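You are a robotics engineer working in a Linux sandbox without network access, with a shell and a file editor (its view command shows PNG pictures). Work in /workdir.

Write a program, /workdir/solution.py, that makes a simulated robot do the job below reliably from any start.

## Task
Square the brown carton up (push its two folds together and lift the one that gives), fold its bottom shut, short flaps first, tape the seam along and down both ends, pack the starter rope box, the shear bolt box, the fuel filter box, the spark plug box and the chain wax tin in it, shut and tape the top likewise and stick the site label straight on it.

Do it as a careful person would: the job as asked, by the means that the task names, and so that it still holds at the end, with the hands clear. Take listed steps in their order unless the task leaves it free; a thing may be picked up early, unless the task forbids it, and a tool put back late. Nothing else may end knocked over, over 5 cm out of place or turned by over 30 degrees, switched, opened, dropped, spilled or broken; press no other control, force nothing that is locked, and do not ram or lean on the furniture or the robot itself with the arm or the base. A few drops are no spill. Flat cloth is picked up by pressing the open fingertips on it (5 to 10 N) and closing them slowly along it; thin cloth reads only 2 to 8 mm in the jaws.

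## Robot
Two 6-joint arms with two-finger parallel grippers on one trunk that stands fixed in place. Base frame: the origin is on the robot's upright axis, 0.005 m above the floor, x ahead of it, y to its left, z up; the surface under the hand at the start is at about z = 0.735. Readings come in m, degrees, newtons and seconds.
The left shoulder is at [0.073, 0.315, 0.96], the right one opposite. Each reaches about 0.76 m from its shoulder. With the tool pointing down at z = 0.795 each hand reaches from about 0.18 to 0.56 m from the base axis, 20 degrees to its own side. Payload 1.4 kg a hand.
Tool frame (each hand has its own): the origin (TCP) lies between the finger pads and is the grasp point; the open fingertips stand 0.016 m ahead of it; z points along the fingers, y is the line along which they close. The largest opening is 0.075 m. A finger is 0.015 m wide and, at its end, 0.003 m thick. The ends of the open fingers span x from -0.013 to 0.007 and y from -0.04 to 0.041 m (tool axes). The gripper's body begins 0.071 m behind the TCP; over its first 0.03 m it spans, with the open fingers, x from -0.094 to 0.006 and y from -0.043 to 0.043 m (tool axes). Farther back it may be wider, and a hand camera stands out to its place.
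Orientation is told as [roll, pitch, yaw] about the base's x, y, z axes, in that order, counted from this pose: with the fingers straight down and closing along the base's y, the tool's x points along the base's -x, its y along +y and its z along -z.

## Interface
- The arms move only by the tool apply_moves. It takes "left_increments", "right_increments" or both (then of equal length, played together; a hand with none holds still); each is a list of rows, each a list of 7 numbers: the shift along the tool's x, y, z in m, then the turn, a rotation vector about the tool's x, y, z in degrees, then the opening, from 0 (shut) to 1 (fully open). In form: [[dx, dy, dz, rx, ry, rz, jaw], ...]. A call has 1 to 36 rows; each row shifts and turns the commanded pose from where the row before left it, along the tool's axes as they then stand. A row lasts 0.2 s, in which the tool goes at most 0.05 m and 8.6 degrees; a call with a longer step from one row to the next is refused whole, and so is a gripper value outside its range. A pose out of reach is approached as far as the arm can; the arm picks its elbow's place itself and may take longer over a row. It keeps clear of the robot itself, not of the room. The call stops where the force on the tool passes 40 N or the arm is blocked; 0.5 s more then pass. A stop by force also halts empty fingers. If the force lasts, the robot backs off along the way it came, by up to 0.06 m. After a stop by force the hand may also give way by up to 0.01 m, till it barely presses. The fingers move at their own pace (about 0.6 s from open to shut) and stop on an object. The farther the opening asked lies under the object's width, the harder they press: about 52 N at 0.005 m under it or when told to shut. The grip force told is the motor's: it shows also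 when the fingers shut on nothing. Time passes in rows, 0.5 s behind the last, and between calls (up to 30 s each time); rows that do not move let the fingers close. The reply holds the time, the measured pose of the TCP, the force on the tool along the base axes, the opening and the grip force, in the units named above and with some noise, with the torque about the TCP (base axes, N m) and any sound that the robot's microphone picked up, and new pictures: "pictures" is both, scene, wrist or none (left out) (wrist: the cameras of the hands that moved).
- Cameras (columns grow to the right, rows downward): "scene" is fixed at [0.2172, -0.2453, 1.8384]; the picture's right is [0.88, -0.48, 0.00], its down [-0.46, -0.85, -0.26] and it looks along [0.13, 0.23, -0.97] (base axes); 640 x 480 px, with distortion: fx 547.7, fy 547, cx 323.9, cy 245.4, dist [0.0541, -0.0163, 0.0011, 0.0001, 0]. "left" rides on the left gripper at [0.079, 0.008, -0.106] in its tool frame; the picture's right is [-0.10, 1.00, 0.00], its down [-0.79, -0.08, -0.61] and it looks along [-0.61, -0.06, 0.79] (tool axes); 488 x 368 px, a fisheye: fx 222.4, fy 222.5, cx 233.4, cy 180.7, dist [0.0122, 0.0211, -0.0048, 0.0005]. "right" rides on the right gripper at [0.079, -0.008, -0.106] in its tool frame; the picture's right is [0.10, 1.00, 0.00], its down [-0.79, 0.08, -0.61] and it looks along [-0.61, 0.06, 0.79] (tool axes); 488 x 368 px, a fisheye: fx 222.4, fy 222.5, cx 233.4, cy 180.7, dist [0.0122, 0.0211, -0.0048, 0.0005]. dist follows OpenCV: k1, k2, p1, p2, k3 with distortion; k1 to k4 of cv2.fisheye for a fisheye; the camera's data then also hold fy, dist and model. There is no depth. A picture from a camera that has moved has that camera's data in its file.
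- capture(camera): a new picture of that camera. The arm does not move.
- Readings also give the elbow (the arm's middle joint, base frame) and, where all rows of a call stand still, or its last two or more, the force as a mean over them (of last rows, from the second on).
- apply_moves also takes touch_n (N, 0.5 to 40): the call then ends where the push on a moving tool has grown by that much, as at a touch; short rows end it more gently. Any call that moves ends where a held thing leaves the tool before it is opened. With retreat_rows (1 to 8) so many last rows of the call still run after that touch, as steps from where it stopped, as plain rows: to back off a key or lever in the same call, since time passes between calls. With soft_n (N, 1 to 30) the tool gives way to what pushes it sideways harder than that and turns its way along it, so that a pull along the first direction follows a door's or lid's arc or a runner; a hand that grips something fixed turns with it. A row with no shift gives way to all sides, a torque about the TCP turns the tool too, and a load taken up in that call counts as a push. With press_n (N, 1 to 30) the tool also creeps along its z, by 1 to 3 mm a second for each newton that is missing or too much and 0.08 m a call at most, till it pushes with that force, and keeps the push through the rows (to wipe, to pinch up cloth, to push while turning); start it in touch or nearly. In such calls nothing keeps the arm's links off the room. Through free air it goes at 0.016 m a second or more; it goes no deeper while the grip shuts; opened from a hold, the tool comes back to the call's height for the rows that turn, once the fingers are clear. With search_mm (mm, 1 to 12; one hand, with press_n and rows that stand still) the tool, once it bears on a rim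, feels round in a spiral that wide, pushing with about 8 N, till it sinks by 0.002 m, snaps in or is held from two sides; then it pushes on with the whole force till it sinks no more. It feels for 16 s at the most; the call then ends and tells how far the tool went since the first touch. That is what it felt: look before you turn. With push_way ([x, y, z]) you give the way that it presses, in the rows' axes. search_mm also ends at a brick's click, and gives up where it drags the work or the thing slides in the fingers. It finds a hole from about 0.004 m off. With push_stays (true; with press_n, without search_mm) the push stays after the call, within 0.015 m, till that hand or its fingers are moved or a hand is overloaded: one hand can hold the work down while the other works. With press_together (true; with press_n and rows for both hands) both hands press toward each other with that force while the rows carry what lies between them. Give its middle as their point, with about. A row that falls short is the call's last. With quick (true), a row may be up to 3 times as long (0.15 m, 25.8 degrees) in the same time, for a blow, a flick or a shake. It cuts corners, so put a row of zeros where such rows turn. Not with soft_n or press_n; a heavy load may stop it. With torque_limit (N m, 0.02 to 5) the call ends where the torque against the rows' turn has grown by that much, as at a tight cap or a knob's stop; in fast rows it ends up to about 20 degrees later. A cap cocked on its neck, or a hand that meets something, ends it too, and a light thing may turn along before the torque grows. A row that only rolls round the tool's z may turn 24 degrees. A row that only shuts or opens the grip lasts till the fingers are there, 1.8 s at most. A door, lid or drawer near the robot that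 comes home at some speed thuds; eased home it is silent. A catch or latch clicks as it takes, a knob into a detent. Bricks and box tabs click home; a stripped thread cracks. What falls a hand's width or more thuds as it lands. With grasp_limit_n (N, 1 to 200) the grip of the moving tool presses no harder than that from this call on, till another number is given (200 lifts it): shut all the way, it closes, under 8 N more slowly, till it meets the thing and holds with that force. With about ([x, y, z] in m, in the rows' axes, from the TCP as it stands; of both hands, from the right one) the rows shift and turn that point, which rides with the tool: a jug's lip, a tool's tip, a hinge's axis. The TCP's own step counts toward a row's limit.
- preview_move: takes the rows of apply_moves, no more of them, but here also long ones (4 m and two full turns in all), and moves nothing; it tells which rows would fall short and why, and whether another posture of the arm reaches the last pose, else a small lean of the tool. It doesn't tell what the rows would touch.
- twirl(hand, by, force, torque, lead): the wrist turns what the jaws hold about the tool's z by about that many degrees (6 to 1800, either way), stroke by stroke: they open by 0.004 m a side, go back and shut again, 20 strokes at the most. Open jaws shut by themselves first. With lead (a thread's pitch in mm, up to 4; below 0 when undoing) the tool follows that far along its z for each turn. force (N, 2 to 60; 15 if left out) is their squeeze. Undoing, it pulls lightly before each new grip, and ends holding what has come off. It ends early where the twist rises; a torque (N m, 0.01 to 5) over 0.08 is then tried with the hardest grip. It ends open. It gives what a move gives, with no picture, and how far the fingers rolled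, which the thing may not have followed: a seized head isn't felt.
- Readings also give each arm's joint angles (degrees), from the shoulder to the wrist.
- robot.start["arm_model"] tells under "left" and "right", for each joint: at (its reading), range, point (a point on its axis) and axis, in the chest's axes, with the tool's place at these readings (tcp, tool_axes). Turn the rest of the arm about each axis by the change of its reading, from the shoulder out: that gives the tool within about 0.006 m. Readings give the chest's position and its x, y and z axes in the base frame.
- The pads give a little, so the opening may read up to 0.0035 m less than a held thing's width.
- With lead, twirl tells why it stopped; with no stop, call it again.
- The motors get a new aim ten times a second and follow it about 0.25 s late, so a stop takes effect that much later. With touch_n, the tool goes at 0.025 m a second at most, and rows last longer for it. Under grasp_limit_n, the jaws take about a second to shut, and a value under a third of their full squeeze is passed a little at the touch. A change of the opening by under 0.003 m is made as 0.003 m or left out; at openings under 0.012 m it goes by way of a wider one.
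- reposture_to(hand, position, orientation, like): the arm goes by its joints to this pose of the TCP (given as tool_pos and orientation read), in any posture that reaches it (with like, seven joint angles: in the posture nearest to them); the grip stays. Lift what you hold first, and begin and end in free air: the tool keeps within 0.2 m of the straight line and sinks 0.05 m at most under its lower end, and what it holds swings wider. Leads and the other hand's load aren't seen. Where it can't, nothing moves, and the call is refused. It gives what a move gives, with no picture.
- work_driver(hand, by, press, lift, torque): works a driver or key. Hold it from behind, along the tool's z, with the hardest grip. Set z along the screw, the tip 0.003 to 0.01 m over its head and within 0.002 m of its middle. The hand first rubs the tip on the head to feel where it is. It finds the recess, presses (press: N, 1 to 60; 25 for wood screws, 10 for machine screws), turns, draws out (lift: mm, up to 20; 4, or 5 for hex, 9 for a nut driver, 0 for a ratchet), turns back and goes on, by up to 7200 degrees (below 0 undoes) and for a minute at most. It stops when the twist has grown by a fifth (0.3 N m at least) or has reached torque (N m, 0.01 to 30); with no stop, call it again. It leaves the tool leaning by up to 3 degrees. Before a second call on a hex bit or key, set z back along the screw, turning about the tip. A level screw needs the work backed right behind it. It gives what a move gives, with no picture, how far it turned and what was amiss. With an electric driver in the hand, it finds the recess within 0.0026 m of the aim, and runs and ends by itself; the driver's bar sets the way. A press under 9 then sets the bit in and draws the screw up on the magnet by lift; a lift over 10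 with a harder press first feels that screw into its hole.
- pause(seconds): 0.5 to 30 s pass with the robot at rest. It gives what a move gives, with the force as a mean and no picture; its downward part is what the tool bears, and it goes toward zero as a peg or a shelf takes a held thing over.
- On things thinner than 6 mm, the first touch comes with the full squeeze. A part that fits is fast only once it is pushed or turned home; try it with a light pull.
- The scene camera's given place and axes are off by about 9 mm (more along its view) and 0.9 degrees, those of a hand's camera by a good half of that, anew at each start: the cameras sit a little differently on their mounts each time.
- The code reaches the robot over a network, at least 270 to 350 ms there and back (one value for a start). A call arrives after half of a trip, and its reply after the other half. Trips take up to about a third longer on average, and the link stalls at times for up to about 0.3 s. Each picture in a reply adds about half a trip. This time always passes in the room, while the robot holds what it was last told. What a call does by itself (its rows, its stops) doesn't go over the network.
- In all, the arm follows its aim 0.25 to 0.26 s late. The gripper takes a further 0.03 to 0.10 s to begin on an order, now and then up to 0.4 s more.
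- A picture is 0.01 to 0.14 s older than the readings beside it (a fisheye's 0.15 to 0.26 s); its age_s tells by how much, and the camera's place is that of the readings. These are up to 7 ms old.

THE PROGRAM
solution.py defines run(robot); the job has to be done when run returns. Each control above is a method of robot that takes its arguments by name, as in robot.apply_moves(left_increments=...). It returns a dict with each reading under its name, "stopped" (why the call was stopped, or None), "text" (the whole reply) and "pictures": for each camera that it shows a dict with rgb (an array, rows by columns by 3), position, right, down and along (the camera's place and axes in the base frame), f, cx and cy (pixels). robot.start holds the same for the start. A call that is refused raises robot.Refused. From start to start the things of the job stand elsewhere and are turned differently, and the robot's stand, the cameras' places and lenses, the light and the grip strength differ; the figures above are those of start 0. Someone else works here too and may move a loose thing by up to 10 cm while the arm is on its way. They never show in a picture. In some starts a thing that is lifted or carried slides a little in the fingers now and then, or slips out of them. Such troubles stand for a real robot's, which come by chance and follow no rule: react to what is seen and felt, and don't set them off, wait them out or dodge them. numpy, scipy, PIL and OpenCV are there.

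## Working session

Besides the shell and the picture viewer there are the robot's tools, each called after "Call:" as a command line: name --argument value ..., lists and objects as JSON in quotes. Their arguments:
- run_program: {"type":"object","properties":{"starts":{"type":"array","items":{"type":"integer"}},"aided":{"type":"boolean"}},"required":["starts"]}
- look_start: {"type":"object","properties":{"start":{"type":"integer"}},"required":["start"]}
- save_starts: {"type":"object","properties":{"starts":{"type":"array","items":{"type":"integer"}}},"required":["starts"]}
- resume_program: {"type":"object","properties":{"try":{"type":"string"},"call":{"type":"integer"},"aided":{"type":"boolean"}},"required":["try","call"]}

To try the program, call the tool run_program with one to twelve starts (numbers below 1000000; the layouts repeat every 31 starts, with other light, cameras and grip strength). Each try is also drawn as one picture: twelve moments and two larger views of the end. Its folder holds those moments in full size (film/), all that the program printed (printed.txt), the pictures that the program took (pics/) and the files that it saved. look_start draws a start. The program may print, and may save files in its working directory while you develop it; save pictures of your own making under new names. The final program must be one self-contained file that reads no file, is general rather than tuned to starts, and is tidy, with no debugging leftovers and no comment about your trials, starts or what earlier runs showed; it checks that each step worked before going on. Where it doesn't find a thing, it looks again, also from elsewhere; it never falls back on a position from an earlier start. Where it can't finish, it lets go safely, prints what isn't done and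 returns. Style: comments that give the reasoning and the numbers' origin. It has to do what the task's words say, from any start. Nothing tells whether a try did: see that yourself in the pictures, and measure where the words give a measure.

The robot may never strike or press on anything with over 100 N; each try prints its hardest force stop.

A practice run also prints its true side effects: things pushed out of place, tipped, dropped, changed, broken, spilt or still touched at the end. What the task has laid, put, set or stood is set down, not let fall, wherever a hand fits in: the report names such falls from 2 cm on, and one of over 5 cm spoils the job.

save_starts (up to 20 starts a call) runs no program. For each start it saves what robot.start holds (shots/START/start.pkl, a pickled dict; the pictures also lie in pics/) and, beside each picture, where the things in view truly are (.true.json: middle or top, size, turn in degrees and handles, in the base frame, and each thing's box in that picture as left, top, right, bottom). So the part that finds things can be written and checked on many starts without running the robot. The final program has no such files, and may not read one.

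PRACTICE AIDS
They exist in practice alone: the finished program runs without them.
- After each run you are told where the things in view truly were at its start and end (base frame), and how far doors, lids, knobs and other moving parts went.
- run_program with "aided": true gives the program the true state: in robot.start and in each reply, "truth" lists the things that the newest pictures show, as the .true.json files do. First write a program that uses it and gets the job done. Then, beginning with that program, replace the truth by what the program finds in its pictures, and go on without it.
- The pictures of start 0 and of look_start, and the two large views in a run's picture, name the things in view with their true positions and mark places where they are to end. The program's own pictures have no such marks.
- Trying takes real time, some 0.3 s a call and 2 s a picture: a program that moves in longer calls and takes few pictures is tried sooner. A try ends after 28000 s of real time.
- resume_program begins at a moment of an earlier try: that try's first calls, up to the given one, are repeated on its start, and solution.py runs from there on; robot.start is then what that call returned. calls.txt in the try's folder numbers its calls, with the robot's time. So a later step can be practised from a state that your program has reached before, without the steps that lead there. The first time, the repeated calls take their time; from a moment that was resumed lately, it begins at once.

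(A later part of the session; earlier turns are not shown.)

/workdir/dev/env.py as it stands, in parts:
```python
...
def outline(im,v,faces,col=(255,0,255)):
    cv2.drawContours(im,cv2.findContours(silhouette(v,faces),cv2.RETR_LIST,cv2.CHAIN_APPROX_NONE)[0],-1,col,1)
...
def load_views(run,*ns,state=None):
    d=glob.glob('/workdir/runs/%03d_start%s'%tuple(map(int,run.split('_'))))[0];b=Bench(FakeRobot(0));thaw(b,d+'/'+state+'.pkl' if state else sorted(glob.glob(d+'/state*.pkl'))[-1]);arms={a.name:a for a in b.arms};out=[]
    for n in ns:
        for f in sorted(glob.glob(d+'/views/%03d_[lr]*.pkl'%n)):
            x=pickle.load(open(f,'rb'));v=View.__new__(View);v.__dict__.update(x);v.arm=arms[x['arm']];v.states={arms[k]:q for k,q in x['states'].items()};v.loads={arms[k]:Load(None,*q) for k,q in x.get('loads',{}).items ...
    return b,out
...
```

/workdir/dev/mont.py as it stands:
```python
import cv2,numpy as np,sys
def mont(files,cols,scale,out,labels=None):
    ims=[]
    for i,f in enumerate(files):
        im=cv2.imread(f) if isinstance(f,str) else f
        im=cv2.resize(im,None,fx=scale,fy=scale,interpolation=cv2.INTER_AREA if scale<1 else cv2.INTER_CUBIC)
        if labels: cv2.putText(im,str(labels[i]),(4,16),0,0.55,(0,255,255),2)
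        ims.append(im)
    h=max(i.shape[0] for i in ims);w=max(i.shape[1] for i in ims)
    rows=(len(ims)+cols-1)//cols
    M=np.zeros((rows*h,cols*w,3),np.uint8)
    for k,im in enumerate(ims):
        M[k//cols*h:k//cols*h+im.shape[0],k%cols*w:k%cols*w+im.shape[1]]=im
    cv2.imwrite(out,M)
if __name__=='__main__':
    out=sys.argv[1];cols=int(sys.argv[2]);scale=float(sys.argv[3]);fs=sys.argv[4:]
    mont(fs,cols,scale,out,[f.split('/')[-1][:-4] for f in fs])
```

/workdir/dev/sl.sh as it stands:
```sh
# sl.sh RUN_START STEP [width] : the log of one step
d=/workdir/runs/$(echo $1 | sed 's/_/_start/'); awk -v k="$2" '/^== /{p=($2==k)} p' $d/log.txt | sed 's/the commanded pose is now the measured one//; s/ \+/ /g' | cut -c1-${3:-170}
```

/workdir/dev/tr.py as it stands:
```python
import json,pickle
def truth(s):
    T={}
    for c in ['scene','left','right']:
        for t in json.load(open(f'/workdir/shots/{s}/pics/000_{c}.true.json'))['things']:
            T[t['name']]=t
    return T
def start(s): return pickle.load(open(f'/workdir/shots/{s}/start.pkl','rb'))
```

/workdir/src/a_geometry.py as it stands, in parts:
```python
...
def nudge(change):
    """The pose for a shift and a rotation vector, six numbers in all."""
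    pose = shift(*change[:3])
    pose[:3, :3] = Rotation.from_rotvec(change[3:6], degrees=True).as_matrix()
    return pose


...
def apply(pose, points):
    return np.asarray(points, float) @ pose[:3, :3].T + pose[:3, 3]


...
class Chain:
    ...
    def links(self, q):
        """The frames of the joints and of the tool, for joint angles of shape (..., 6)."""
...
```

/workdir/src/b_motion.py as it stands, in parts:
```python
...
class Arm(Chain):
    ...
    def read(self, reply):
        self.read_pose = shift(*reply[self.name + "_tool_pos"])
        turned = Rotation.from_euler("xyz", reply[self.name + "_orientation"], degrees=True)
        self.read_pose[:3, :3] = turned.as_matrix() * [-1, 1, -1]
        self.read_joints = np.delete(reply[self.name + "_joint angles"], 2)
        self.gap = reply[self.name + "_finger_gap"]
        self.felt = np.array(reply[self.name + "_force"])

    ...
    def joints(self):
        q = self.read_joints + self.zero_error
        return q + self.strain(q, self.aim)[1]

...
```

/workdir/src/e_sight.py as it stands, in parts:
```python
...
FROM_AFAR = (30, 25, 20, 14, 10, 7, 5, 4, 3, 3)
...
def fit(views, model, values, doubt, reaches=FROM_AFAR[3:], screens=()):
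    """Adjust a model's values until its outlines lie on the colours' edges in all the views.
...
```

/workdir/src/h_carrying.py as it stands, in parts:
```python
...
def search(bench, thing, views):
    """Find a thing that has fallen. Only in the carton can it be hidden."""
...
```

View /workdir/v/a.png

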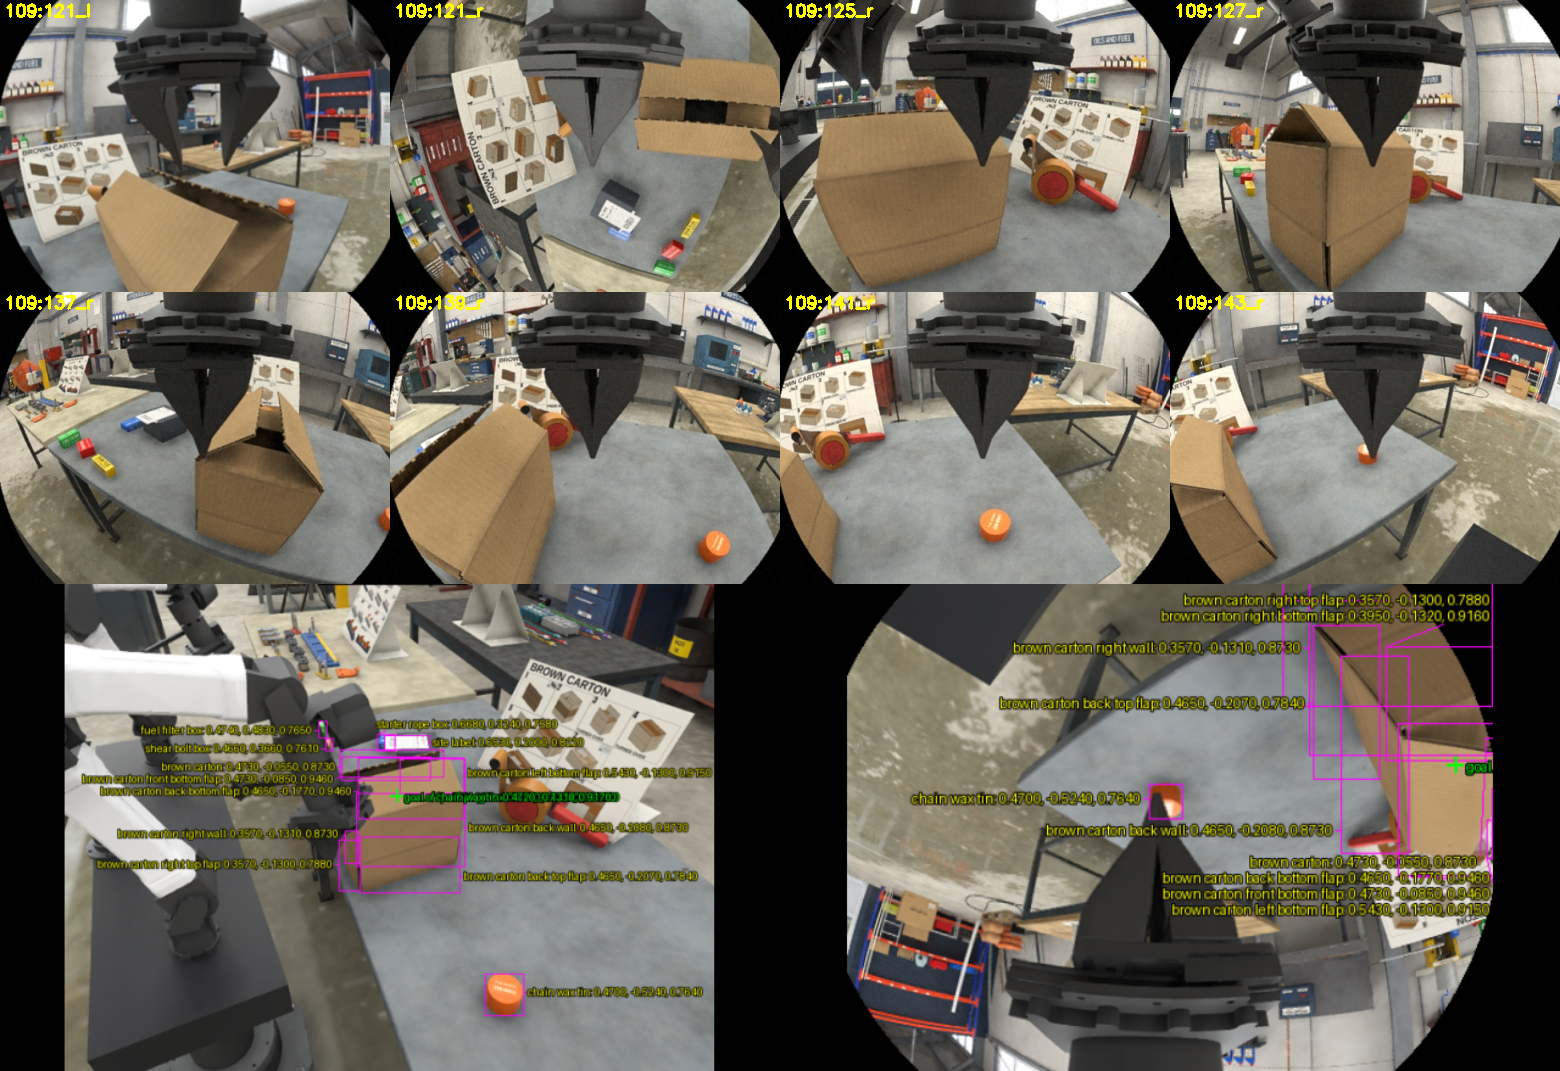

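```bash
cd /workdir && grep -n "#116" runs/144_start109/log.txt | cut -c1-420; grep "held thing left" runs/1[234]*/log.txt | grep '!!' | sed 's/runs.//;s/.log.txt: *!!//;s/{.stopped.: .stopped in//;s/: the held thing left the tool; //' | cut -c1-80 | while read l; do r=$(echo $l | cut -d' ' -f1); n=$(echo $l | cut -d' ' -f2); s=$(awk -v n="!! $n " '/^==/{s=$0} index($0,n){print s; exit}' runs/$r/log.txt | cut -c4-30); p=$(grep -B3 "!! $n " runs/$r/log.txt | grep -E "take|gauge|shut|pinched" | tail -1 | cut -c1-28); echo "$l" | cut -c1-62 | tr -d '\n'; echo " | $s | $p"; done
```

```text
58:  !! #116 {'stopped': 'stopped in row 19 (right hand): the held thing left the tool; the commanded pose is now the measured one', 'heard': 'thud'} |l e[  6 -10  16] 4d F[ 2 -1  6] g34 |r e[ 32  95 -56] 8d F[1 0 0] g0
124_start19 #177  row 5 (left hand)the commanded pose is now t | 10 pack the fuel filter box |   take fuel filter box |l e[
124_start19 #304  row 1 (left hand)the commanded pose is now t | 17 lay the label on #300 t= | 
126_start24 #214  row 8 (left hand)the commanded pose is now t | 11 pack the spark plug box  |   take spark plug box |l e[-
126_start30 #171  row 14 (left hand)the commanded pose is now  | 7 turn the carton over #158 |   > pinched #170 t=587 |l e[
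130_start33 #293  row 6 (right hand)the commanded pose is now  | 15 tape the top #287 t=991  |   take tape gun |r e[-1 -1 -
130_start35 #156  row 5 (left hand)the commanded pose is now t | 8 pack the starter rope box |   take starter rope box |l e
130_start35 #193  row 5 (left hand)the commanded pose is now t | 9 pack the shear bolt box # |   take shear bolt box |l e[-
130_start36 #47  row 4 (right hand)the commanded pose is now t | 1 square the carton up #18  |   take tape gun |r e[-2  1 -
130_start36 #174  row 13 (left hand)the commanded pose is now  | 7 turn the carton over #161 |   > pinched #173 t=597 |l e[
130_start36 #194  row 1 (left hand)the commanded pose is now t | 8 pack the starter rope box |   take starter rope box |l e
130_start37 #50  row 12 (right hand)the commanded pose is now  | 2 stand it on end #43 t=143 |   > pinched #49 t=192 |l e[-
130_start40 #322  row 6 (right hand)the commanded pose is now  | 15 tape the top #314 t=1041 |   take tape gun |r e[-2  0 -
130_start42 #143  row 12 (left hand)the commanded pose is now  | 7 turn the carton over #130 |   > pinched #142 t=474 |l e[
130_start42 #164  row 6 (left hand)the commanded pose is now t | 8 pack the starter rope box |   take starter rope box |l e
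130_start42 #176  row 8 (left hand)the commanded pose is now t | 8 pack the starter rope box |   take starter rope box |l e
133_start43 #24  row 3 (left hand)the commanded pose is now th | 1 square the carton up #18  |   take fuel filter box |l e[
133_start43 #162  row 13 (left hand)the commanded pose is now  | 7 turn the carton over #149 |   > pinched #161 t=537 |l e[
133_start53 #142  row 14 (left hand)the commanded pose is now  | 7 turn the carton over #129 |   > pinched #141 t=501 |l e[
133_start54 #152  row 12 (left hand)the commanded pose is now  | 7 turn the carton over #139 |   > pinched #151 t=514 |l e[
133_start58 #164  row 9 (left hand)the commanded pose is now t | 8 pack the starter rope box |   take starter rope box |l e
133_start61 #156  row 14 (left hand)the commanded pose is now  | 7 turn the carton over #143 |   > pinched #155 t=541 |l e[
133_start73 #161  row 5 (left hand)the commanded pose is now t | 8 pack the starter rope box |   take starter rope box |l e
137_start63 #157  row 5 (left hand)the commanded pose is now t | 8 pack the starter rope box |   take starter rope box |l e
137_start63 #253  row 5 (right hand)the commanded pose is now  | 12 pack the chain wax tin # |   take chain wax tin |r e[-2
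137_start64 #42  row 9 (right hand)the commanded pose is now t | 1 square the carton up #18  | 
137_start65 #240  row 7 (right hand)the commanded pose is now  | 12 pack the chain wax tin # |   take chain wax tin |r e[-3
141_start77 #34  row 5 (left hand)the commanded pose is now th | 1 square the carton up #18  |   take spark plug box |l e[-
141_start77 #220  row 5 (left hand)the commanded pose is now t | 11 pack the spark plug box  |   take spark plug box |l e[-
141_start82 #286  row 6 (right hand)the commanded pose is now  | 15 tape the top #280 t=985  |   take tape gun |r e[0 0 0] 
141_start88 #169  row 21 (left hand)the commanded pose is now  | 8 pack the starter rope box |   take starter rope box |l e
141_start99 #125  row 4 (right hand)the commanded pose is now  | 2 stand it on end #57 t=188 |   > pinched #124 t=470 |l e[
144_start109 #116  row 19 (right hand)the commanded pose is no | 5 tape the bottom #105 t=35 |    shut (12, 48, 8) |l e[-5 
144_start110 #244  row 19 (left hand)the commanded pose is now | 11 pack the spark plug box  |   take spark plug box |l e[ 
144_start118 #195  row 5 (left hand)the commanded pose is now  | 11 pack the spark plug box  |   take spark plug box |l e[-
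144_start120 #258  row 1 (right hand)the commanded pose is now | 12 pack the chain wax tin # |   take chain wax tin |r e[-2
```

```bash
cd /workdir && cat > dev/pk.py <<'E'
import glob,re,sys
for f in sorted(sum([glob.glob('/workdir/runs/%s_*/log.txt'%r) for r in sys.argv[1].split(',')],[])):
    T=open(f).read();run=f.split('/')[-2].replace('_start','_');out=[]
    for k in sys.argv[2].split(','):
        m=re.search(r'== %s .*?(?=\n==)'%k,T,re.S)
        if not m: continue
        s=m.group(0);s=s[s.rfind('gauge'):];d=re.findall(r'down.*?e\[(.*?)\]',s);c=re.findall(r'fit #\d+ carton +\[(.*?)\] \[(.*?)\]',m.group(0))
        out.append(' '.join(d[-1].split())+'*'*(len(d)-1) if d else '-')
        if k==sys.argv[2].split(',')[0] and c: where=' '.join(c[-1][0].split())+' / '+' '.join(c[-1][1].split())
    if out:
        ins=re.findall(r'rope\[.*',s);print(run,where,'|',' | '.join(out),'|',' '.join(re.findall(r'(?:filter|plug|tin)\[.*?\]',ins[-1])) if ins else '')
E
python3 dev/pk.py 137,141,144 10,11; grep -n "GOODS" -A4 src/d_shapes.py | head; sed -n 55,78p src/d_shapes.py; grep -n "fuel filter box\": (" /tmp/src_bak20/m_packing.py
```

```text
137_62 0.341 -0.023 / -91 89 3 5 0 6 | 4 -6 5 | 5 -3 1 | filter[  8 -53  23] plug[10 -6 17]
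137_63 0.449 0.026 / -108 89 2 6 3 6 | 8 -4 11 | 2 3 2* | filter[ -1 -47  21] plug[11  0 16]
137_64 0.415 0.043 / -86 89 3 8 2 12 | 0 -2 6 | -2 1 0 | filter[  9 -56  21] plug[ 10 -10  17]
137_65 0.359 0.012 / -92 90 2 4 2 5 | 1 -3 5 | 0 -3 2 | filter[  4 -52  23] plug[ 8 -5 19]
137_66 0.338 -0.024 / -91 90 1 3 0 5 | 2 -3 4 | 1 0 5 | filter[  3 -54  23] plug[ 4 -6 21]
137_67 0.395 0.03 / 113 90 2 4 1 2 | 0 -2 1 | 3 -2 6 | filter[  0 -52  22] plug[ 5 -5 16]
137_68 0.321 -0.055 / -89 89 0 0 1 1 | 4 -8 10 | 3 -4 5 | filter[ 11 -51  27] plug[10 -2 21]
137_69 0.376 0.003 / -91 90 2 2 2 4 | 1 -4 5 | 1 -1 2 | filter[  5 -53  20] plug[ 5 -7 17]
137_70 0.321 -0.054 / -91 89 3 3 -1 4 | -1 -8 5 | 1 -6 4 | filter[ 10 -54  15] plug[12 -6  9]
137_72 0.338 -0.023 / -92 89 2 3 0 2 | 5 -9 6 | 3 -5 3 | filter[ 11 -53  21] plug[10 -4 16]
137_75 0.472 0.071 / 78 89 0 4 4 6 | 6 -1 14** | 3 0 8 | filter[-19 -51  24] plug[ 3 -4 19]
137_76 0.454 0.075 / 78 89 3 12 2 7 | 9 -5 12 | 1 2 4* | filter[ -1 -48  20] plug[ 8  2 14]
141_106 0.468 0.049 / -101 89 3 6 2 14 | 13 -7 13 | 1 1 4* | filter[  4 -47  20] plug[13  0 14]
141_71 0.405 -0.025 / -115 89 2 6 0 7 | 4 -4 10 | 1 1 3 | filter[ -3 -55  22] plug[ 7 -9 17]
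141_77 0.36 -0.002 / -91 89 1 2 3 2 | 1 -2 6 | 1 -1 2 | filter[  7 -54  21] plug[11 -6 15]
141_80 0.45 0.025 / -108 89 4 7 2 10 | 7 -5 11 | 6 -3 8** | filter[  0 -47  23] plug[14 -7 16]
141_81 0.341 -0.019 / -92 90 -1 4 2 2 | 6 -8 9 | 3 0 3 | filter[  5 -50  24] plug[ 3 -2 20]
141_82 0.344 -0.022 / -93 89 2 0 2 6 | 3 -4 3 | 3 -1 0 | filter[  9 -50  20] plug[12 -3 14]
141_83 0.36 -0.022 / -92 91 2 5 1 4 | 1 -4 4 | 0 -3 1 | filter[  3 -55  18] plug[ 8 -7 12]
141_86 0.451 0.074 / -102 90 3 6 2 4 | 8 -4 11 | -1 0 5*** | filter[ -1 -55  23] plug[ 7 -8 17]
141_87 0.353 0.004 / -90 89 1 2 1 5 | 8 -9 12** | 0 0 4 | filter[ 12 -54  22] plug[ 7 -7 18]
141_88 0.36 -0.03 / 97 89 -2 2 3 0 | 6 -8 8** | 0 0 22*** | filter[ 15 -55  19] plug[  2 -12  36]
144_107 0.416 0.095 / -91 90 2 7 1 13 | 6 -6 10 | 3 -2 4 | filter[ 14 -52  21] plug[12 -6 15]
144_108 0.341 -0.018 / -90 90 3 2 -1 7 | 0 -1 4 | 0 1 7 | filter[  2 -54  23] plug[ 8 -8 21]
144_110 0.385 0.004 / -89 90 0 -2 2 1 | 3 -2 7 | 2 -2 5 | filter[  2 -50  23] plug[ 6 -4 20]
144_112 0.323 -0.05 / -90 89 2 4 0 5 | -1 -3 2 | 0 -3 4 | filter[  7 -52  23] plug[11 -4 17]
144_113 0.317 -0.028 / -90 89 3 2 0 8 | 3 -6 12 | 0 1 3 | filter[ 12 -53  21] plug[ 9 -7 15]
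144_115 0.361 0.004 / -91 89 0 4 3 7 | 4 -5 6 | 3 -1 4 | filter[  7 -49  20] plug[ 6 -2 16]
144_116 0.378 0.018 / -83 89 2 6 1 3 | 7 -5 13 | -1 1 3* | filter[ 11 -51  25] plug[12 -2 19]
144_117 0.436 0.071 / -91 90 3 6 1 7 | 7 -6 10 | 3 -4 4 | filter[  7 -52  22] plug[12 -6 16]
144_118 0.364 0.002 / -91 89 1 3 1 5 | 8 -12 13 | 0 1 6* | filter[ 11 -47  22] plug[10  0 16]
144_120 0.452 0.025 / -107 89 2 3 4 9 | 14 -11 13 | 5 -5 7 | filter[  3 -50  24] plug[12 -3 17]
144_122 0.4 -0.026 / -113 88 1 3 3 4 | 11 -7 15*** | 8 -3 7** | filter[ -2 -54  24] plug[11 -5 18]
150:GOODS = {"starter rope box": ("blue", (0.08, 0.054, 0.024)),
151-         "shear bolt box": ("red", (0.07, 0.048, 0.03)),
152-         "fuel filter box": ("green", (0.078, 0.04, 0.038)),
153-         "spark plug box": ("yellow", (0.088, 0.026, 0.026)),
154-         "chain wax tin": ("orange", (0.054, 0.054, 0.035))}


def distance_to(blocks, balls):
    """The least gap between any of the blocks and each set of balls."""
    least = np.ones(balls.shape[:-2])
    for pose, half in blocks:
        out = np.abs((balls[..., :3] - pose[:3, 3]) @ pose[:3, :3]) - half
        gaps = norm(np.maximum(out, 0)) + np.minimum(out.max(-1), 0) - balls[..., 3]
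        least = np.minimum(least, gaps.min(-1))
    return least


# A finger is a wedge: its sections' height over the tip, extent along -x, and thickness.
FINGER = np.vstack([sheet(-width, 0.006, 0, thick, TIP - height) for height, width, thick in [
    (0, 0.009, 0.003), (0.01, 0.016, 0.004), (0.02, 0.025, 0.006), (0.03, 0.035, 0.009),
    (0.042, 0.047, 0.015), (0.055, 0.062, 0.022), (0.07, 0.088, 0.032)]])
PALM = prism(circle(-0.044, 0, 0.052), TIP - 0.1, TIP - 0.07)
FINGER_BALLS = balls_round(FINGER, 0.025)
PALM_BALLS = np.vstack([
    balls_round(PALM[:12], 0.03),
    balls_along([-0.044, 0, -0.08], -WRIST_TO_TCP, 0.033),  # motors
    balls_along([-0.01, 0, -0.125], [0.07, 0, -0.125], 0.012),  # the camera's stalk
    [[0.086, 0, -0.115, 0.026]]])  # the camera
# The robot's beam, mast and shoulders, with the distance that it keeps from them.
10:         "fuel filter box": (-0.051, 0, -16), "spark plug box": (-0.006, 0, 5),
```

```bash
cd /workdir && sh dev/sl.sh 144_110 5 150 | head -22; sh dev/sl.sh 144_120 12 170 | head -30
```

```text
== 5 tape the bottom #106 t=402 cpu=92
 fit #108 tape gun [ 0.624 -0.333] [32] m0.74 635 d[-1 -1 0] 
 take tape gun |r e[-1 1 -2] 0d F[-2 1 2] g21
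 fit #114 carton [ 0.391 -0.022] [15 87 53 82 54 99] m0.86 1089 d[1 2 0] bbf=52 fbf=52 lbf=99 lw=87 rbf=95 brown=[0.412, -0.097] 15
 gauge #115 tape gun [-1.385 6.741 3.888] 0.817 310.8 False
 shut (12, 43, 8) |l e[-2 -4 1] 1d F[ 1 -2 23] g35 bbf=90 fbf=90 lbf=99 lw=90 rbf=97 brown=[0.412, -0.099] 13
 start 1 False |r e[1 1 0] 1d F[12 3 -1] g22 =97 brown=[0.412, -0.099] 13
 far_wall 1 False |r e[-2 0 -2] 1d F[ 5 2 -2] g21 =97 brown=[0.412, -0.099] 13
 onto_top 1 False |r e[-2 0 1] 1d F[0 1 1] g21 =97 brown=[0.412, -0.099] 13
 first_part 1 False |r e[2 0 1] 0d F[-2 1 -5] g21 =98 brown=[0.412, -0.099] 13
 along 3 False |r e[ 2 -4 -2] 1d F[ 2 -1 5] g21 =98 brown=[0.412, -0.099] 13
 to_edge 0 False |r e[-2 0 1] 0d F[-1 -1 -8] g21 bf=98 brown=[0.412, -0.1] 13
 round_edge 0 True |r e[-5 -4 -3] 2d F[-2 -2 -2] g21 bf=98 brown=[0.412, -0.1] 13
 near_wall 0 False |r e[-1 1 7] 1d F[-6 0 0] g21 bf=98 brown=[0.412, -0.1] 13
 tab_end 0 False |r e[0 2 8] 1d F[-3 -4 -1] g21 bf=97 brown=[0.412, -0.1] 13
 cut 0 False |r e[-3 11 14] 3d F[-8 -2 -2] g21 bf=97 brown=[0.413, -0.1] 13
 away 0 False |r e[-3 1 4] 1d F[-1 1 -8] g21 bf=97 brown=[0.413, -0.1] 13
 fit #132 carton [ 0.387 -0.028] [13 90 90 90 90 90] m0.82 831 d[-4 -6 -2] bbf=90 fbf=90 lbf=99 lw=90 rbf=97 brown=[0.413, -0.1] 13
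 FAILED #132 the tape has not run from end to end in one piece
 spot [ 0.4 -0.025] 18 0.015 
 down |r e[-5 0 -1] 1d F[-4 0 -2] g21
 fit #138 tape gun [ 0.625 -0.303] [-35] m0.63 553 d[ 4 -2 0] 
== 12 pack the chain wax tin #231 t=779 cpu=103
 spot [ 0.44 -0.075] -90 0.015 
 fit #234 carton [0.454 0.024] [-108 89 0 4 4 9] m0.76 776 d[2 1 0] fbf=90 lw=92 brown=[0.384, 0.052] 72
 > astride #235 t=790 |l e[-2 -2 -3] 0d F[ 2 -1 2] g39 |r e[0 0 0] 0d F[-2 2 -1] g39 fbf=90 lw=92 rbf=90 brown=[0.384, 0.052] 72
 > pinched #237 t=794 |l e[-2 -2 -5] 0d F[0 0 0] g2 |r e[0 0 0] 0d F[-4 1 0] g39 fbf=90 lw=92 rbf=90 brown=[0.384, 0.052] 72
 fit #239 carton [ 0.438 -0.069] [-90 89 1 6 4 9] m0.69 841 d[-3 6 0] lbf=90 lw=92 brown=[0.365, -0.064] 91
 spot [ 0.438 -0.069] -89 0.015 here
 fit #241 chain wax tin [ 0.477 -0.448] [0] m1.00 292 d[0 0 0] 
 take chain wax tin |r e[-2 0 -4] 0d F[-1 1 1] g0
 FAILED #245 the grasp missed the chain wax tin
 spot [ 0.438 -0.069] -89 0.015 here
 fit #249 chain wax tin NO [ 0.477 -0.448] [0] m0.00 292 d[0 0 0] 
 fit #249 chain wax tin NO [ 0.477 -0.448] [0] m0.00 292 d[0 0 0] 
 fit #249 chain wax tin [ 0.466 -0.364] [0] m1.00 286 d[-11 84 0] 
 FAILED #249 the chain wax tin is not where the hands expect it
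 spot [ 0.438 -0.069] -89 0.015 here
 fit #253 chain wax tin [ 0.465 -0.363] [0] m1.00 309 d[0 1 0] 
 take chain wax tin |r e[-2 1 -3] 0d F[0 0 0] g52
 !! #258 {'stopped': 'stopped in row 1 (right hand): the held thing left the tool; '} |l e[-2 -2 -6] 0d F[0 0 0] g39 |r e[1 1 1] 0d F[-2 0 0] g27
 FAILED #260 a move ended early (stopped in row 1 (right hand): the held thing left the tool; )
 fit #263 chain wax tin [ 0.467 -0.367] [-9] m1.00 284 d[-1 -5 0] 
 spot [ 0.438 -0.069] -89 0.015 here
 fit #265 chain wax tin [ 0.468 -0.367] [-9] m1.00 307 d[1 0 0] 
 take chain wax tin |r e[-4 -1 -4] 1d F[-1 1 1] g53
 fit #272 carton [ 0.436 -0.064] [-89 88 2 6 2 9] m0.75 997 d[-2 6 1] lw=92 rbf=90 brown=[0.365, -0.064] 91
 gauge #273 chain wax tin [0.806 1.882 0.429] 0.8978 181.7 False
 down |r e[-1 0 0] 0d F[2 1 0] g53
rope[ 9 47 16] y0 t3; bolt[ 3 49 42] y1 t3; filter[ 2 -50 24] y-1 t0; plug[10 -3 17] y0 t3; wax[ -2 -12 55] y-59 t21; 0.6688465
```

```bash
cd /workdir && cat > dev/ts.py <<'E'
import glob,re,sys,collections
R=collections.defaultdict(list)
for f in sorted(sum([glob.glob('/workdir/runs/%s_*/log.txt'%r) for r in sys.argv[1].split(',')],[])):
    T=open(f).read();run=f.split('/')[-2].replace('_start','_')
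    for m in re.finditer(r'gauge #\d+ tape gun \[(.*?)\].*?\n +shut \((.*?)\)(.*?)(?=\n==|gauge)',T,re.S):
        bad=re.search(r'FAILED #\d+ (.*)',m.group(3));sn=re.search(r'(\w+) \d True',m.group(3))
        R[m.group(2)].append((run,bad and bad.group(1)[:28],sn and sn.group(1),' '.join(m.group(1).split())))
for k,v in sorted(R.items()): print(k,len(v),[x for x in v if x[1]])
E
python3 dev/ts.py 133,137,141,144; cat src/b_motion.py
```

```text
12, 43, 8 17 [('137_68', 'the tape has not run from en', 'along', '6.103 5.768 7.639'), ('137_68', 'the tape gun is held up', None, '-5.697 -7.86 -6.477'), ('137_70', 'the tape has not run from en', 'along', '4.652 2.992 4.254'), ('137_70', 'the tape has not run from en', 'along', '0.084 0.559 0.169'), ('141_71', 'the tape has not run from en', 'along', '3.137 4.24 3.388'), ('141_88', 'the tape has not caught on t', None, '1.336 -2.269 5.64'), ('144_110', 'the tape has not run from en', 'round_edge', '-1.385 6.741 3.888')]
12, 48, 8 11 [('133_44', 'the tape gun is held up', None, '1.172 -0.033 1.342'), ('137_72', 'the tape has not run from en', 'cut', '2.831 -1.898 1.923')]
15, 43, 11 12 []
15, 48, 11 30 [('141_83', 'the tape has not run from en', 'cut', '-0.477 3.73 0.657')]
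18, 43, 14 2 []
18, 48, 14 27 [('133_53', 'the tape has not run from en', 'along', '0.323 2.263 3.101'), ('137_64', 'the tape gun is held up', None, '0.805 -1.095 1.164'), ('137_76', 'the tape gun is held up', None, '-0.032 -1.403 5.328')]


# ---------------------------------------------------------------- moving the arms

# The joints give like springs (degrees per N m, from 80 and 10 N m per radian), and friction makes
# them trail their command by TRAIL. Unseen by the motors, the links bend by a further 7 % of that
# give and the gears have a little play. All this is fed forward, so that a hand gets to where it
# is sent and pushes there with the force that is asked.
GIVE = np.degrees(1 / np.array([80, 80, 80, 10, 10, 10]))
TRAIL = np.array([0.2, 0.68, 0.6, 0.46, 0.41, 0.37])
BEND, PLAY = 0.07 * GIVE, 0.12
SWEEP = np.array([1.7, 1.7, 1.4, 1, 1, 1])  # how far a degree of each joint moves the hand
NO_FORCE = np.zeros(3)
FINGERTIP = TIP * Z

# Where a hand is to go: the tool's pose, the jaws' gap (None keeps it), the force that it is to
# exert there and the point of the tool frame that exerts it.
Aim = namedtuple("Aim", "pose gap force at", defaults=(None, NO_FORCE, FINGERTIP))
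# What a hand carries: its weight, and its centre of mass, pose and shape in the tool frame.
Load = namedtuple("Load", "thing weight centre seat blocks balls",
                  defaults=(None, 0.0, FINGERTIP, None, (), np.zeros((0, 4))))


class Arm(Chain):
    """One arm: what it was last told, what it reads, and how its readings are off."""

    def __init__(self, name, reply):
        super().__init__(SIDES[name], 0.74)  # good to a centimetre; the survey measures it
        self.name = name
        self.zero_error = np.zeros(6)
        self.heading = np.zeros(6)  # the way each joint last went, from -1 to 1
        self.load = Load()
        self.read(reply)
        self.command, self.astray = self.read_pose, False  # astray: the command is only a guess
        self.mount = inv(self.read_pose) @ camera_pose(reply["pictures"][name])
        self.aim = Aim(self.links(self.read_joints)[-1], OPENING)
        self.grey = None  # the table's colour in this hand's camera
        self.motor_aim = self.read_joints

    def read(self, reply):
        self.read_pose = shift(*reply[self.name + "_tool_pos"])
        turned = Rotation.from_euler("xyz", reply[self.name + "_orientation"], degrees=True)
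        self.read_pose[:3, :3] = turned.as_matrix() * [-1, 1, -1]
        self.read_joints = np.delete(reply[self.name + "_joint angles"], 2)
        self.gap = reply[self.name + "_finger_gap"]
        self.felt = np.array(reply[self.name + "_force"])

    def strain(self, q, aim):
        """The joint torques from load and push, and the joints' unread bending with them."""
        frames = self.links(q)
        outer = (self.torques(frames, apply(frames[-1], aim.at), -aim.force)
                 + self.torques(frames, apply(frames[-1], self.load.centre),
                           -self.load.weight * Z))
        total = outer + self.own_weight(frames)
        # The play is taken up the way the torque goes; an unloaded link lags behind its motor.
        return outer, BEND * total + PLAY * np.tanh(total * GIVE * 9 - self.heading * 2)

    @property
    def joints(self):
        q = self.read_joints + self.zero_error
        return q + self.strain(q, self.aim)[1]

    @property
    def pose(self):
        return self.links(self.joints)[-1]

    @property
    def tip(self):
        return apply(self.pose, FINGERTIP)

    @property
    def miss(self):
        """How far the point that it works with is from its aim."""
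        return apply(self.pose, self.aim.at) - apply(self.aim.pose, self.aim.at)

    def command_for(self, aim):
        q, margin = self.joints_for(aim.pose)
        if margin < -4:  # more than any zero error could make up for
            raise Failed(f"the {self.name} hand cannot reach that far")
        outer, bent = self.strain(q, aim)
        q = q - self.zero_error - GIVE * outer
        self.heading = np.clip(self.heading + (q - self.motor_aim) / 0.12, -1, 1)
        self.motor_aim = q
        # The elbow is kept a little bent: stretched, it could go over to the other side.
        q = np.clip(q - bent + TRAIL * self.heading, JOINT_LOW + [1, 1, 18, 1, 1, 1], JOINT_HIGH - 1)
        return Chain(self.side).links(q)[-1]

    def increment(self, command, gap):
        row = [*change_of(self.command, command).tolist(), float(gap / OPENING)]
        self.command, self.aim = command, self.aim._replace(gap=gap)
        return row


def off(aim, way, force=NO_FORCE):
    """An aim moved some way; it pushes only if a force is given."""
    return Aim(shift(*way) @ aim.pose, aim.gap, force, aim.at)


def touching(frame, place, attitude, point=FINGERTIP, force=NO_FORCE, gap=0.0):
    """The aim that puts a point of the fingers at a place, all told in a frame."""
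    return Aim(frame @ shift(*place - apply(attitude, point)) @ attitude, gap, frame[:3, :3] @ force,
               np.array(point))


def blend(a, b, share):
    """An aim part of the way from a to b; b's point of action goes along a straight line."""
    at = shift(*b.at)
    return Aim(between(a.pose @ at, b.pose @ at, share) @ inv(at), a.gap if b.gap is None else b.gap,
               a.force + (b.force - a.force) * share, b.at)


def rows_needed(a, b, step, swing):
    change = change_of(a, b)
    return int(max(norm(change[:3]) / step, norm(change[3:]) / swing) + 0.999)


def in_step(paths, speed, rest):
    """Each arm's aims along its path, in rows of 0.2 s; a turn counts as a shift 0.2 m from its
    axis, and a force builds up by 2 N a row at most."""
    ways = {arm: [arm.aim] for arm in paths}
    for k in range(max(map(len, paths.values())) + rest):
        legs = [(ways[arm][-1], path[min(k, len(path) - 1)]) for arm, path in paths.items()]
        count = max(max(rows_needed(a.pose, b.pose, 0.2 * speed, np.degrees(speed)),
                        int(norm(b.force - a.force) / 2), 1) for a, b in legs)
        for way, (a, b) in zip(ways.values(), legs):
            way += [blend(a, b, (n + 1) / count) for n in range(count)]
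    return {arm: way[1:] for arm, way in ways.items()}


def within_limits(rows):
    """Rows of (command, gap) for each arm, with those cut up that are longer than the robot takes."""
    short, last = [], {arm: (arm.command, None) for arm in rows[0]}
    for row in rows:
        parts = max(1, *(rows_needed(last[arm][0], row[arm][0], 0.049, 8.5) for arm in row))
        short += [{arm: (between(last[arm][0], command, (n + 1) / parts), gap)
                   for arm, (command, gap) in row.items()} for n in range(parts)]
        last = row
    return short


def eased(routes):
    """Joint angles, row by row, along lines from each arm's aim through its route."""
    routes = {arm: np.array([arm.joints_for(arm.aim.pose)[0], *route]) for arm, route in routes.items()}
    along = {arm: np.r_[0, np.cumsum(norm(np.diff(route, axis=0) * SWEEP))]
             for arm, route in routes.items()}
    count = int(max(way[-1] for way in along.values()) / 9) + 4
    shares = np.cumsum(np.minimum(np.minimum(np.arange(count) + 1, count - np.arange(count)), 4))
    return {arm: np.transpose([np.interp(shares / shares[-1] * along[arm][-1], along[arm], column)
                               for column in route.T]) for arm, route in routes.items()}


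class Rig:
    """The robot with both its arms."""

    def __init__(self, robot):
        self.robot = robot
        self.left, self.right = self.arms = [Arm(name, robot.start) for name in SIDES]

    def call(self, control, **arguments):
        try:
            reply = getattr(self.robot, control)(**arguments)
        except self.robot.Refused as refusal:
            raise Failed(f"{control} was refused: {refusal}") from refusal
        for arm in self.arms:
            arm.read(reply)
        return reply

    def move(self, paths, speed=0.12, rest=0, **options):
        """Take arms through their lists of aims, in step with each other, and then stand still
        for some rows. Returns the last reply, with all that was heard on the way."""
        ways, heard = in_step(paths, speed, rest), ""
        rows = within_limits([{arm: (arm.command_for(aim), aim.gap) for arm, aim in zip(ways, aims)}
                              for aims in zip(*ways.values())])
        for first in range(0, len(rows), 36):
            part = {arm.name + "_increments": [arm.increment(*row[arm]) for row in rows[first:first + 36]]
                    for arm in paths}
            reply = self.call("apply_moves", **part, **options)
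            heard += str(reply.get("heard") or "")
            if reply["stopped"] or any("out of reach" in key for key in reply):
                self.lose_track(self.arms)
                raise Failed(f"a move ended early ({reply['stopped'] or 'out of reach'})")
        for arm, way in ways.items():
            arm.aim = way[-1]
        return dict(reply, heard=heard)

    def lose_track(self, arms):
        """After a broken-off call both hands' commands are unknown; going to the pose as read sets
        one. Near the other arm the robot may refuse that."""
        for arm in arms:
            arm.command, arm.astray = arm.read_pose, True
            angles = Rotation.from_matrix(arm.command[:3, :3] * [-1, 1, -1]).as_euler("xyz", degrees=True)
            with contextlib.suppress(Failed):
                self.call("reposture_to", hand=arm.name, position=arm.command[:3, 3].tolist(),
                          orientation=angles.tolist())
                arm.astray = False
            arm.aim = Aim(arm.pose, arm.aim.gap)

    def shut(self, arm, grip):
        """Shut the jaws with some force; the reply may come while they still creep."""
        for _ in range(5):
            before = arm.gap
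            self.move({arm: [arm.aim._replace(gap=0)]}, grasp_limit_n=grip)
            if before - arm.gap < 0.001:
                return

    def swing(self, ways, gap=None):
        """Take arms through joint angles, one set of them a row."""
        paths = {arm: [Aim(pose, gap) for pose in arm.links(way)[:, -1]] for arm, way in ways.items()}
        self.lose_track([arm for arm in ways if arm.astray])
        self.move(paths, speed=0.5)
        if astray := [arm for arm in ways if arm.astray]:
            self.lose_track(astray)
            self.move({arm: paths[arm][-1:] for arm in astray})

    def look(self, arms=None):
        """New views from the hands' cameras. A picture is up to 0.26 s old and the arm trails by
        as much again, so the arms first stand still."""
        arms = arms or self.arms
        reply = self.move({arm: [arm.aim] for arm in arms}, pictures="wrist")
        return [View(reply["pictures"][arm.name], arm, self.arms) for arm in arms]
```

```bash
cd /workdir && for r in 141_start71 137_start70; do grep -B7 -A2 "along [0-9] True" runs/$r/log.txt | cut -c1-150 | tr -s ' '; done; diff /tmp/src_bak20/l_taping.py src/l_taping.py | grep '^<' | cut -c1-170
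```

```text
 fit #100 carton [ 0.417 -0.121] [-178 88 55 92 54 117] m0.74 1138 d[-1 -2 0] bbf=52 fbf=52 lbf=96 lw=87 rbf=94 brown=[0.423, -0.044] -179
 gauge #101 tape gun [3.137 4.24 3.388] 0.7045 272.1 False
 shut (12, 43, 8) |l e[-7 -3 2] 1d F[ 1 -2 21] g37 bbf=90 fbf=90 lbf=96 rbf=94 brown=[0.418, -0.048] 179
 start 1 False |r e[8 1 1] 2d F[ 8 0 -3] g21 94 brown=[0.418, -0.048] 179
 far_wall 1 False |r e[-2 -1 -2] 1d F[ 5 -2 -2] g21 94 brown=[0.418, -0.048] 179
 onto_top 1 False |r e[-5 1 -4] 2d F[ 1 -1 3] g21 95 brown=[0.418, -0.048] 179
 first_part 0 False |r e[3 0 1] 1d F[ 0 0 -4] g21 95 brown=[0.418, -0.048] 179
 along 2 True |r e[ 4 -3 0] 1d F[ 2 -1 7] g21 95 brown=[0.418, -0.048] 179
 to_edge 0 False |r e[1 2 4] 1d F[ 0 1 -5] g21 95 brown=[0.418, -0.048] 179
 round_edge 0 False |r e[-5 -1 -4] 1d F[-2 0 -2] g21 95 brown=[0.418, -0.048] 179
 fit #118 carton [ 0.418 -0.122] [180 87 54 96 67 105] m0.83 999 d[0 0 0] bbf=52 fbf=52 lbf=97 lw=87 rbf=95 brown=[0.426, -0.046] 180
 gauge #119 tape gun [4.652 2.992 4.254] 0.6726 316.5 [0.989 2.189 0.737]
 shut (12, 43, 8) |l e[-5 -9 1] 2d F[ 0 0 20] g35 bbf=90 fbf=90 lbf=97 rbf=96 brown=[0.42, -0.048] 178
 start 0 False |r e[5 2 2] 1d F[ 2 1 -4] g21 =96 brown=[0.42, -0.048] 178
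 far_wall 0 False |r e[-1 2 -2] 1d F[ 5 -1 -1] g21 =96 brown=[0.42, -0.048] 178
 onto_top 0 False |r e[-5 1 -2] 1d F[ 2 -1 4] g21 =96 brown=[0.42, -0.048] 178
 first_part 0 False |r e[4 1 3] 1d F[-5 1 -6] g21 =99 brown=[0.42, -0.048] 178
 along 2 True |r e[ 4 -5 0] 1d F[2 1 7] g21 95 brown=[0.421, -0.049] 179
 to_edge 0 False |r e[ 7 4 14] 3d F[ 0 -1 -4] g21 96 brown=[0.421, -0.047] 178
 round_edge 0 False |r e[-8 0 -4] 2d F[-2 0 -3] g21 96 brown=[0.421, -0.047] 178
--
 fit #141 carton [ 0.422 -0.128] [180 88 58 96 55 107] m0.83 1097 d[10 2 0] bbf=53 fbf=53 lbf=98 lw=91 rbf=95 brown=[0.42, -0.053] 180
 gauge #142 tape gun [0.084 0.559 0.169] 0.7201 296.6 [0.932 2.041 0.7 ]
 shut (12, 43, 8) |l e[-8 -7 1] 2d F[-1 0 21] g34 bbf=90 fbf=90 lbf=97 rbf=95 brown=[0.417, -0.052] 179
 start 0 False |r e[6 2 1] 1d F[ 8 0 -3] g21 95 brown=[0.418, -0.052] 179
 far_wall 0 False |r e[-4 0 -2] 1d F[-1 1 -5] g21 95 brown=[0.418, -0.052] 179
 onto_top 0 False |r e[-2 4 -1] 1d F[ 4 -2 6] g21 95 brown=[0.418, -0.052] 179
 first_part 0 False |r e[4 1 1] 0d F[-6 2 -9] g21 95 brown=[0.418, -0.052] 179
 along 1 True |r e[1 0 1] 0d F[2 0 7] g21 95 brown=[0.418, -0.052] 179
 to_edge 0 False |r e[ 5 3 13] 2d F[ 0 -2 -3] g21 95 brown=[0.418, -0.053] 179
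 round_edge 1 False |r e[-8 -2 -5] 2d F[-2 -1 -2] g21 95 brown=[0.418, -0.052] 179
<     def roll(part, feel=0 * Z, dodge=0.0):
<         """Do a part of the stroke. Where it ends against the carton, that tells its place. If the
<         roller has met an edge, the part is done again a little aside."""
<         if dodge and abs(right.miss[2]) > 0.015:
<             top = top @ shift(dodge)
<             return heard + roll(part, feel)
<     first = roll("start", X, 0.012) + roll("far_wall")
<     middle = roll("onto_top", Z, -0.012) + roll("first_part")
<     if "rip" in middle:
<         carton.become(carton.shut())
<     middle += roll("to_edge") + roll("round_edge", X, -0.012)
```

```bash
cd /workdir && cat > dev/gg.py <<'E'
import sys;exec(open('/workdir/dev/env.py').read())
ims=[];lab=[]
for a in sys.argv[1:]:
    r,n=a.split(':');b,vs=load_views(r,int(n),state='state05');view=vs[-1];arm=view.arm;seat=view.loads[arm].seat;del view.loads[arm]
    P=arm.links(view.joints(arm))[-1];th=b.gun
    pose=lambda v:P@nudge([*v[:3],0,v[3],0])@seat
    fs=[fit([view],lambda v:{th.colour:apply(pose(v),th.faces)},np.zeros(4),[.006,.003,.006,6],re) for re in (FROM_AFAR[4:],FROM_AFAR,(6,))]
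    print(a,[(f.values*[1e3,1e3,1e3,1],round(f.match,2)) for f in fs])
    im=np.ascontiguousarray(view.rgb[...,::-1]);outline(im,view,apply(pose(np.zeros(4)),th.faces),(0,255,0));outline(im,view,apply(pose(fs[0].values),th.faces))
    ims.append(im);lab.append(a)
mont(ims,3,1,'/workdir/v/a.png',lab)
E
python3 dev/gg.py 144_110:115 141_71:101 144_109:114; grep -h "gauge.*gun" runs/144_start110/log.txt runs/141_start71/log.txt
```

```text
144_110:115 [(array([-1.385,  0.116,  6.741,  3.888]), np.float64(0.82)), (array([-1.748, -0.119,  4.709,  4.706]), np.float64(0.8)), (array([-1.287,  0.127,  2.783,  0.572]), np.float64(0.75))]
141_71:101 [(array([3.137, 0.964, 4.24 , 3.388]), np.float64(0.7)), (array([2.855, 0.972, 4.223, 3.425]), np.float64(0.69)), (array([1.6  , 1.27 , 1.105, 0.29 ]), np.float64(0.58))]
144_109:114 [(array([2.035, 0.712, 1.619, 0.769]), np.float64(0.86)), (array([2.89 , 0.688, 0.833, 0.711]), np.float64(0.81)), (array([1.363, 0.679, 1.422, 0.922]), np.float64(0.52))]
  gauge #115 tape gun [-1.385  6.741  3.888] 0.817 310.8 False
  gauge #151 tape gun [0.27  2.483 1.175] 0.7912 215 False
  gauge #360 tape gun [-0.984  2.124  0.632] 0.7209 227 False
  gauge #101 tape gun [3.137 4.24  3.388] 0.7045 272.1 False
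  gauge #124 tape gun [-0.249  0.471  0.352] 0.7066 289.7 False
  gauge #331 tape gun [-0.579  1.513  0.363] 0.937 188.3 False
```

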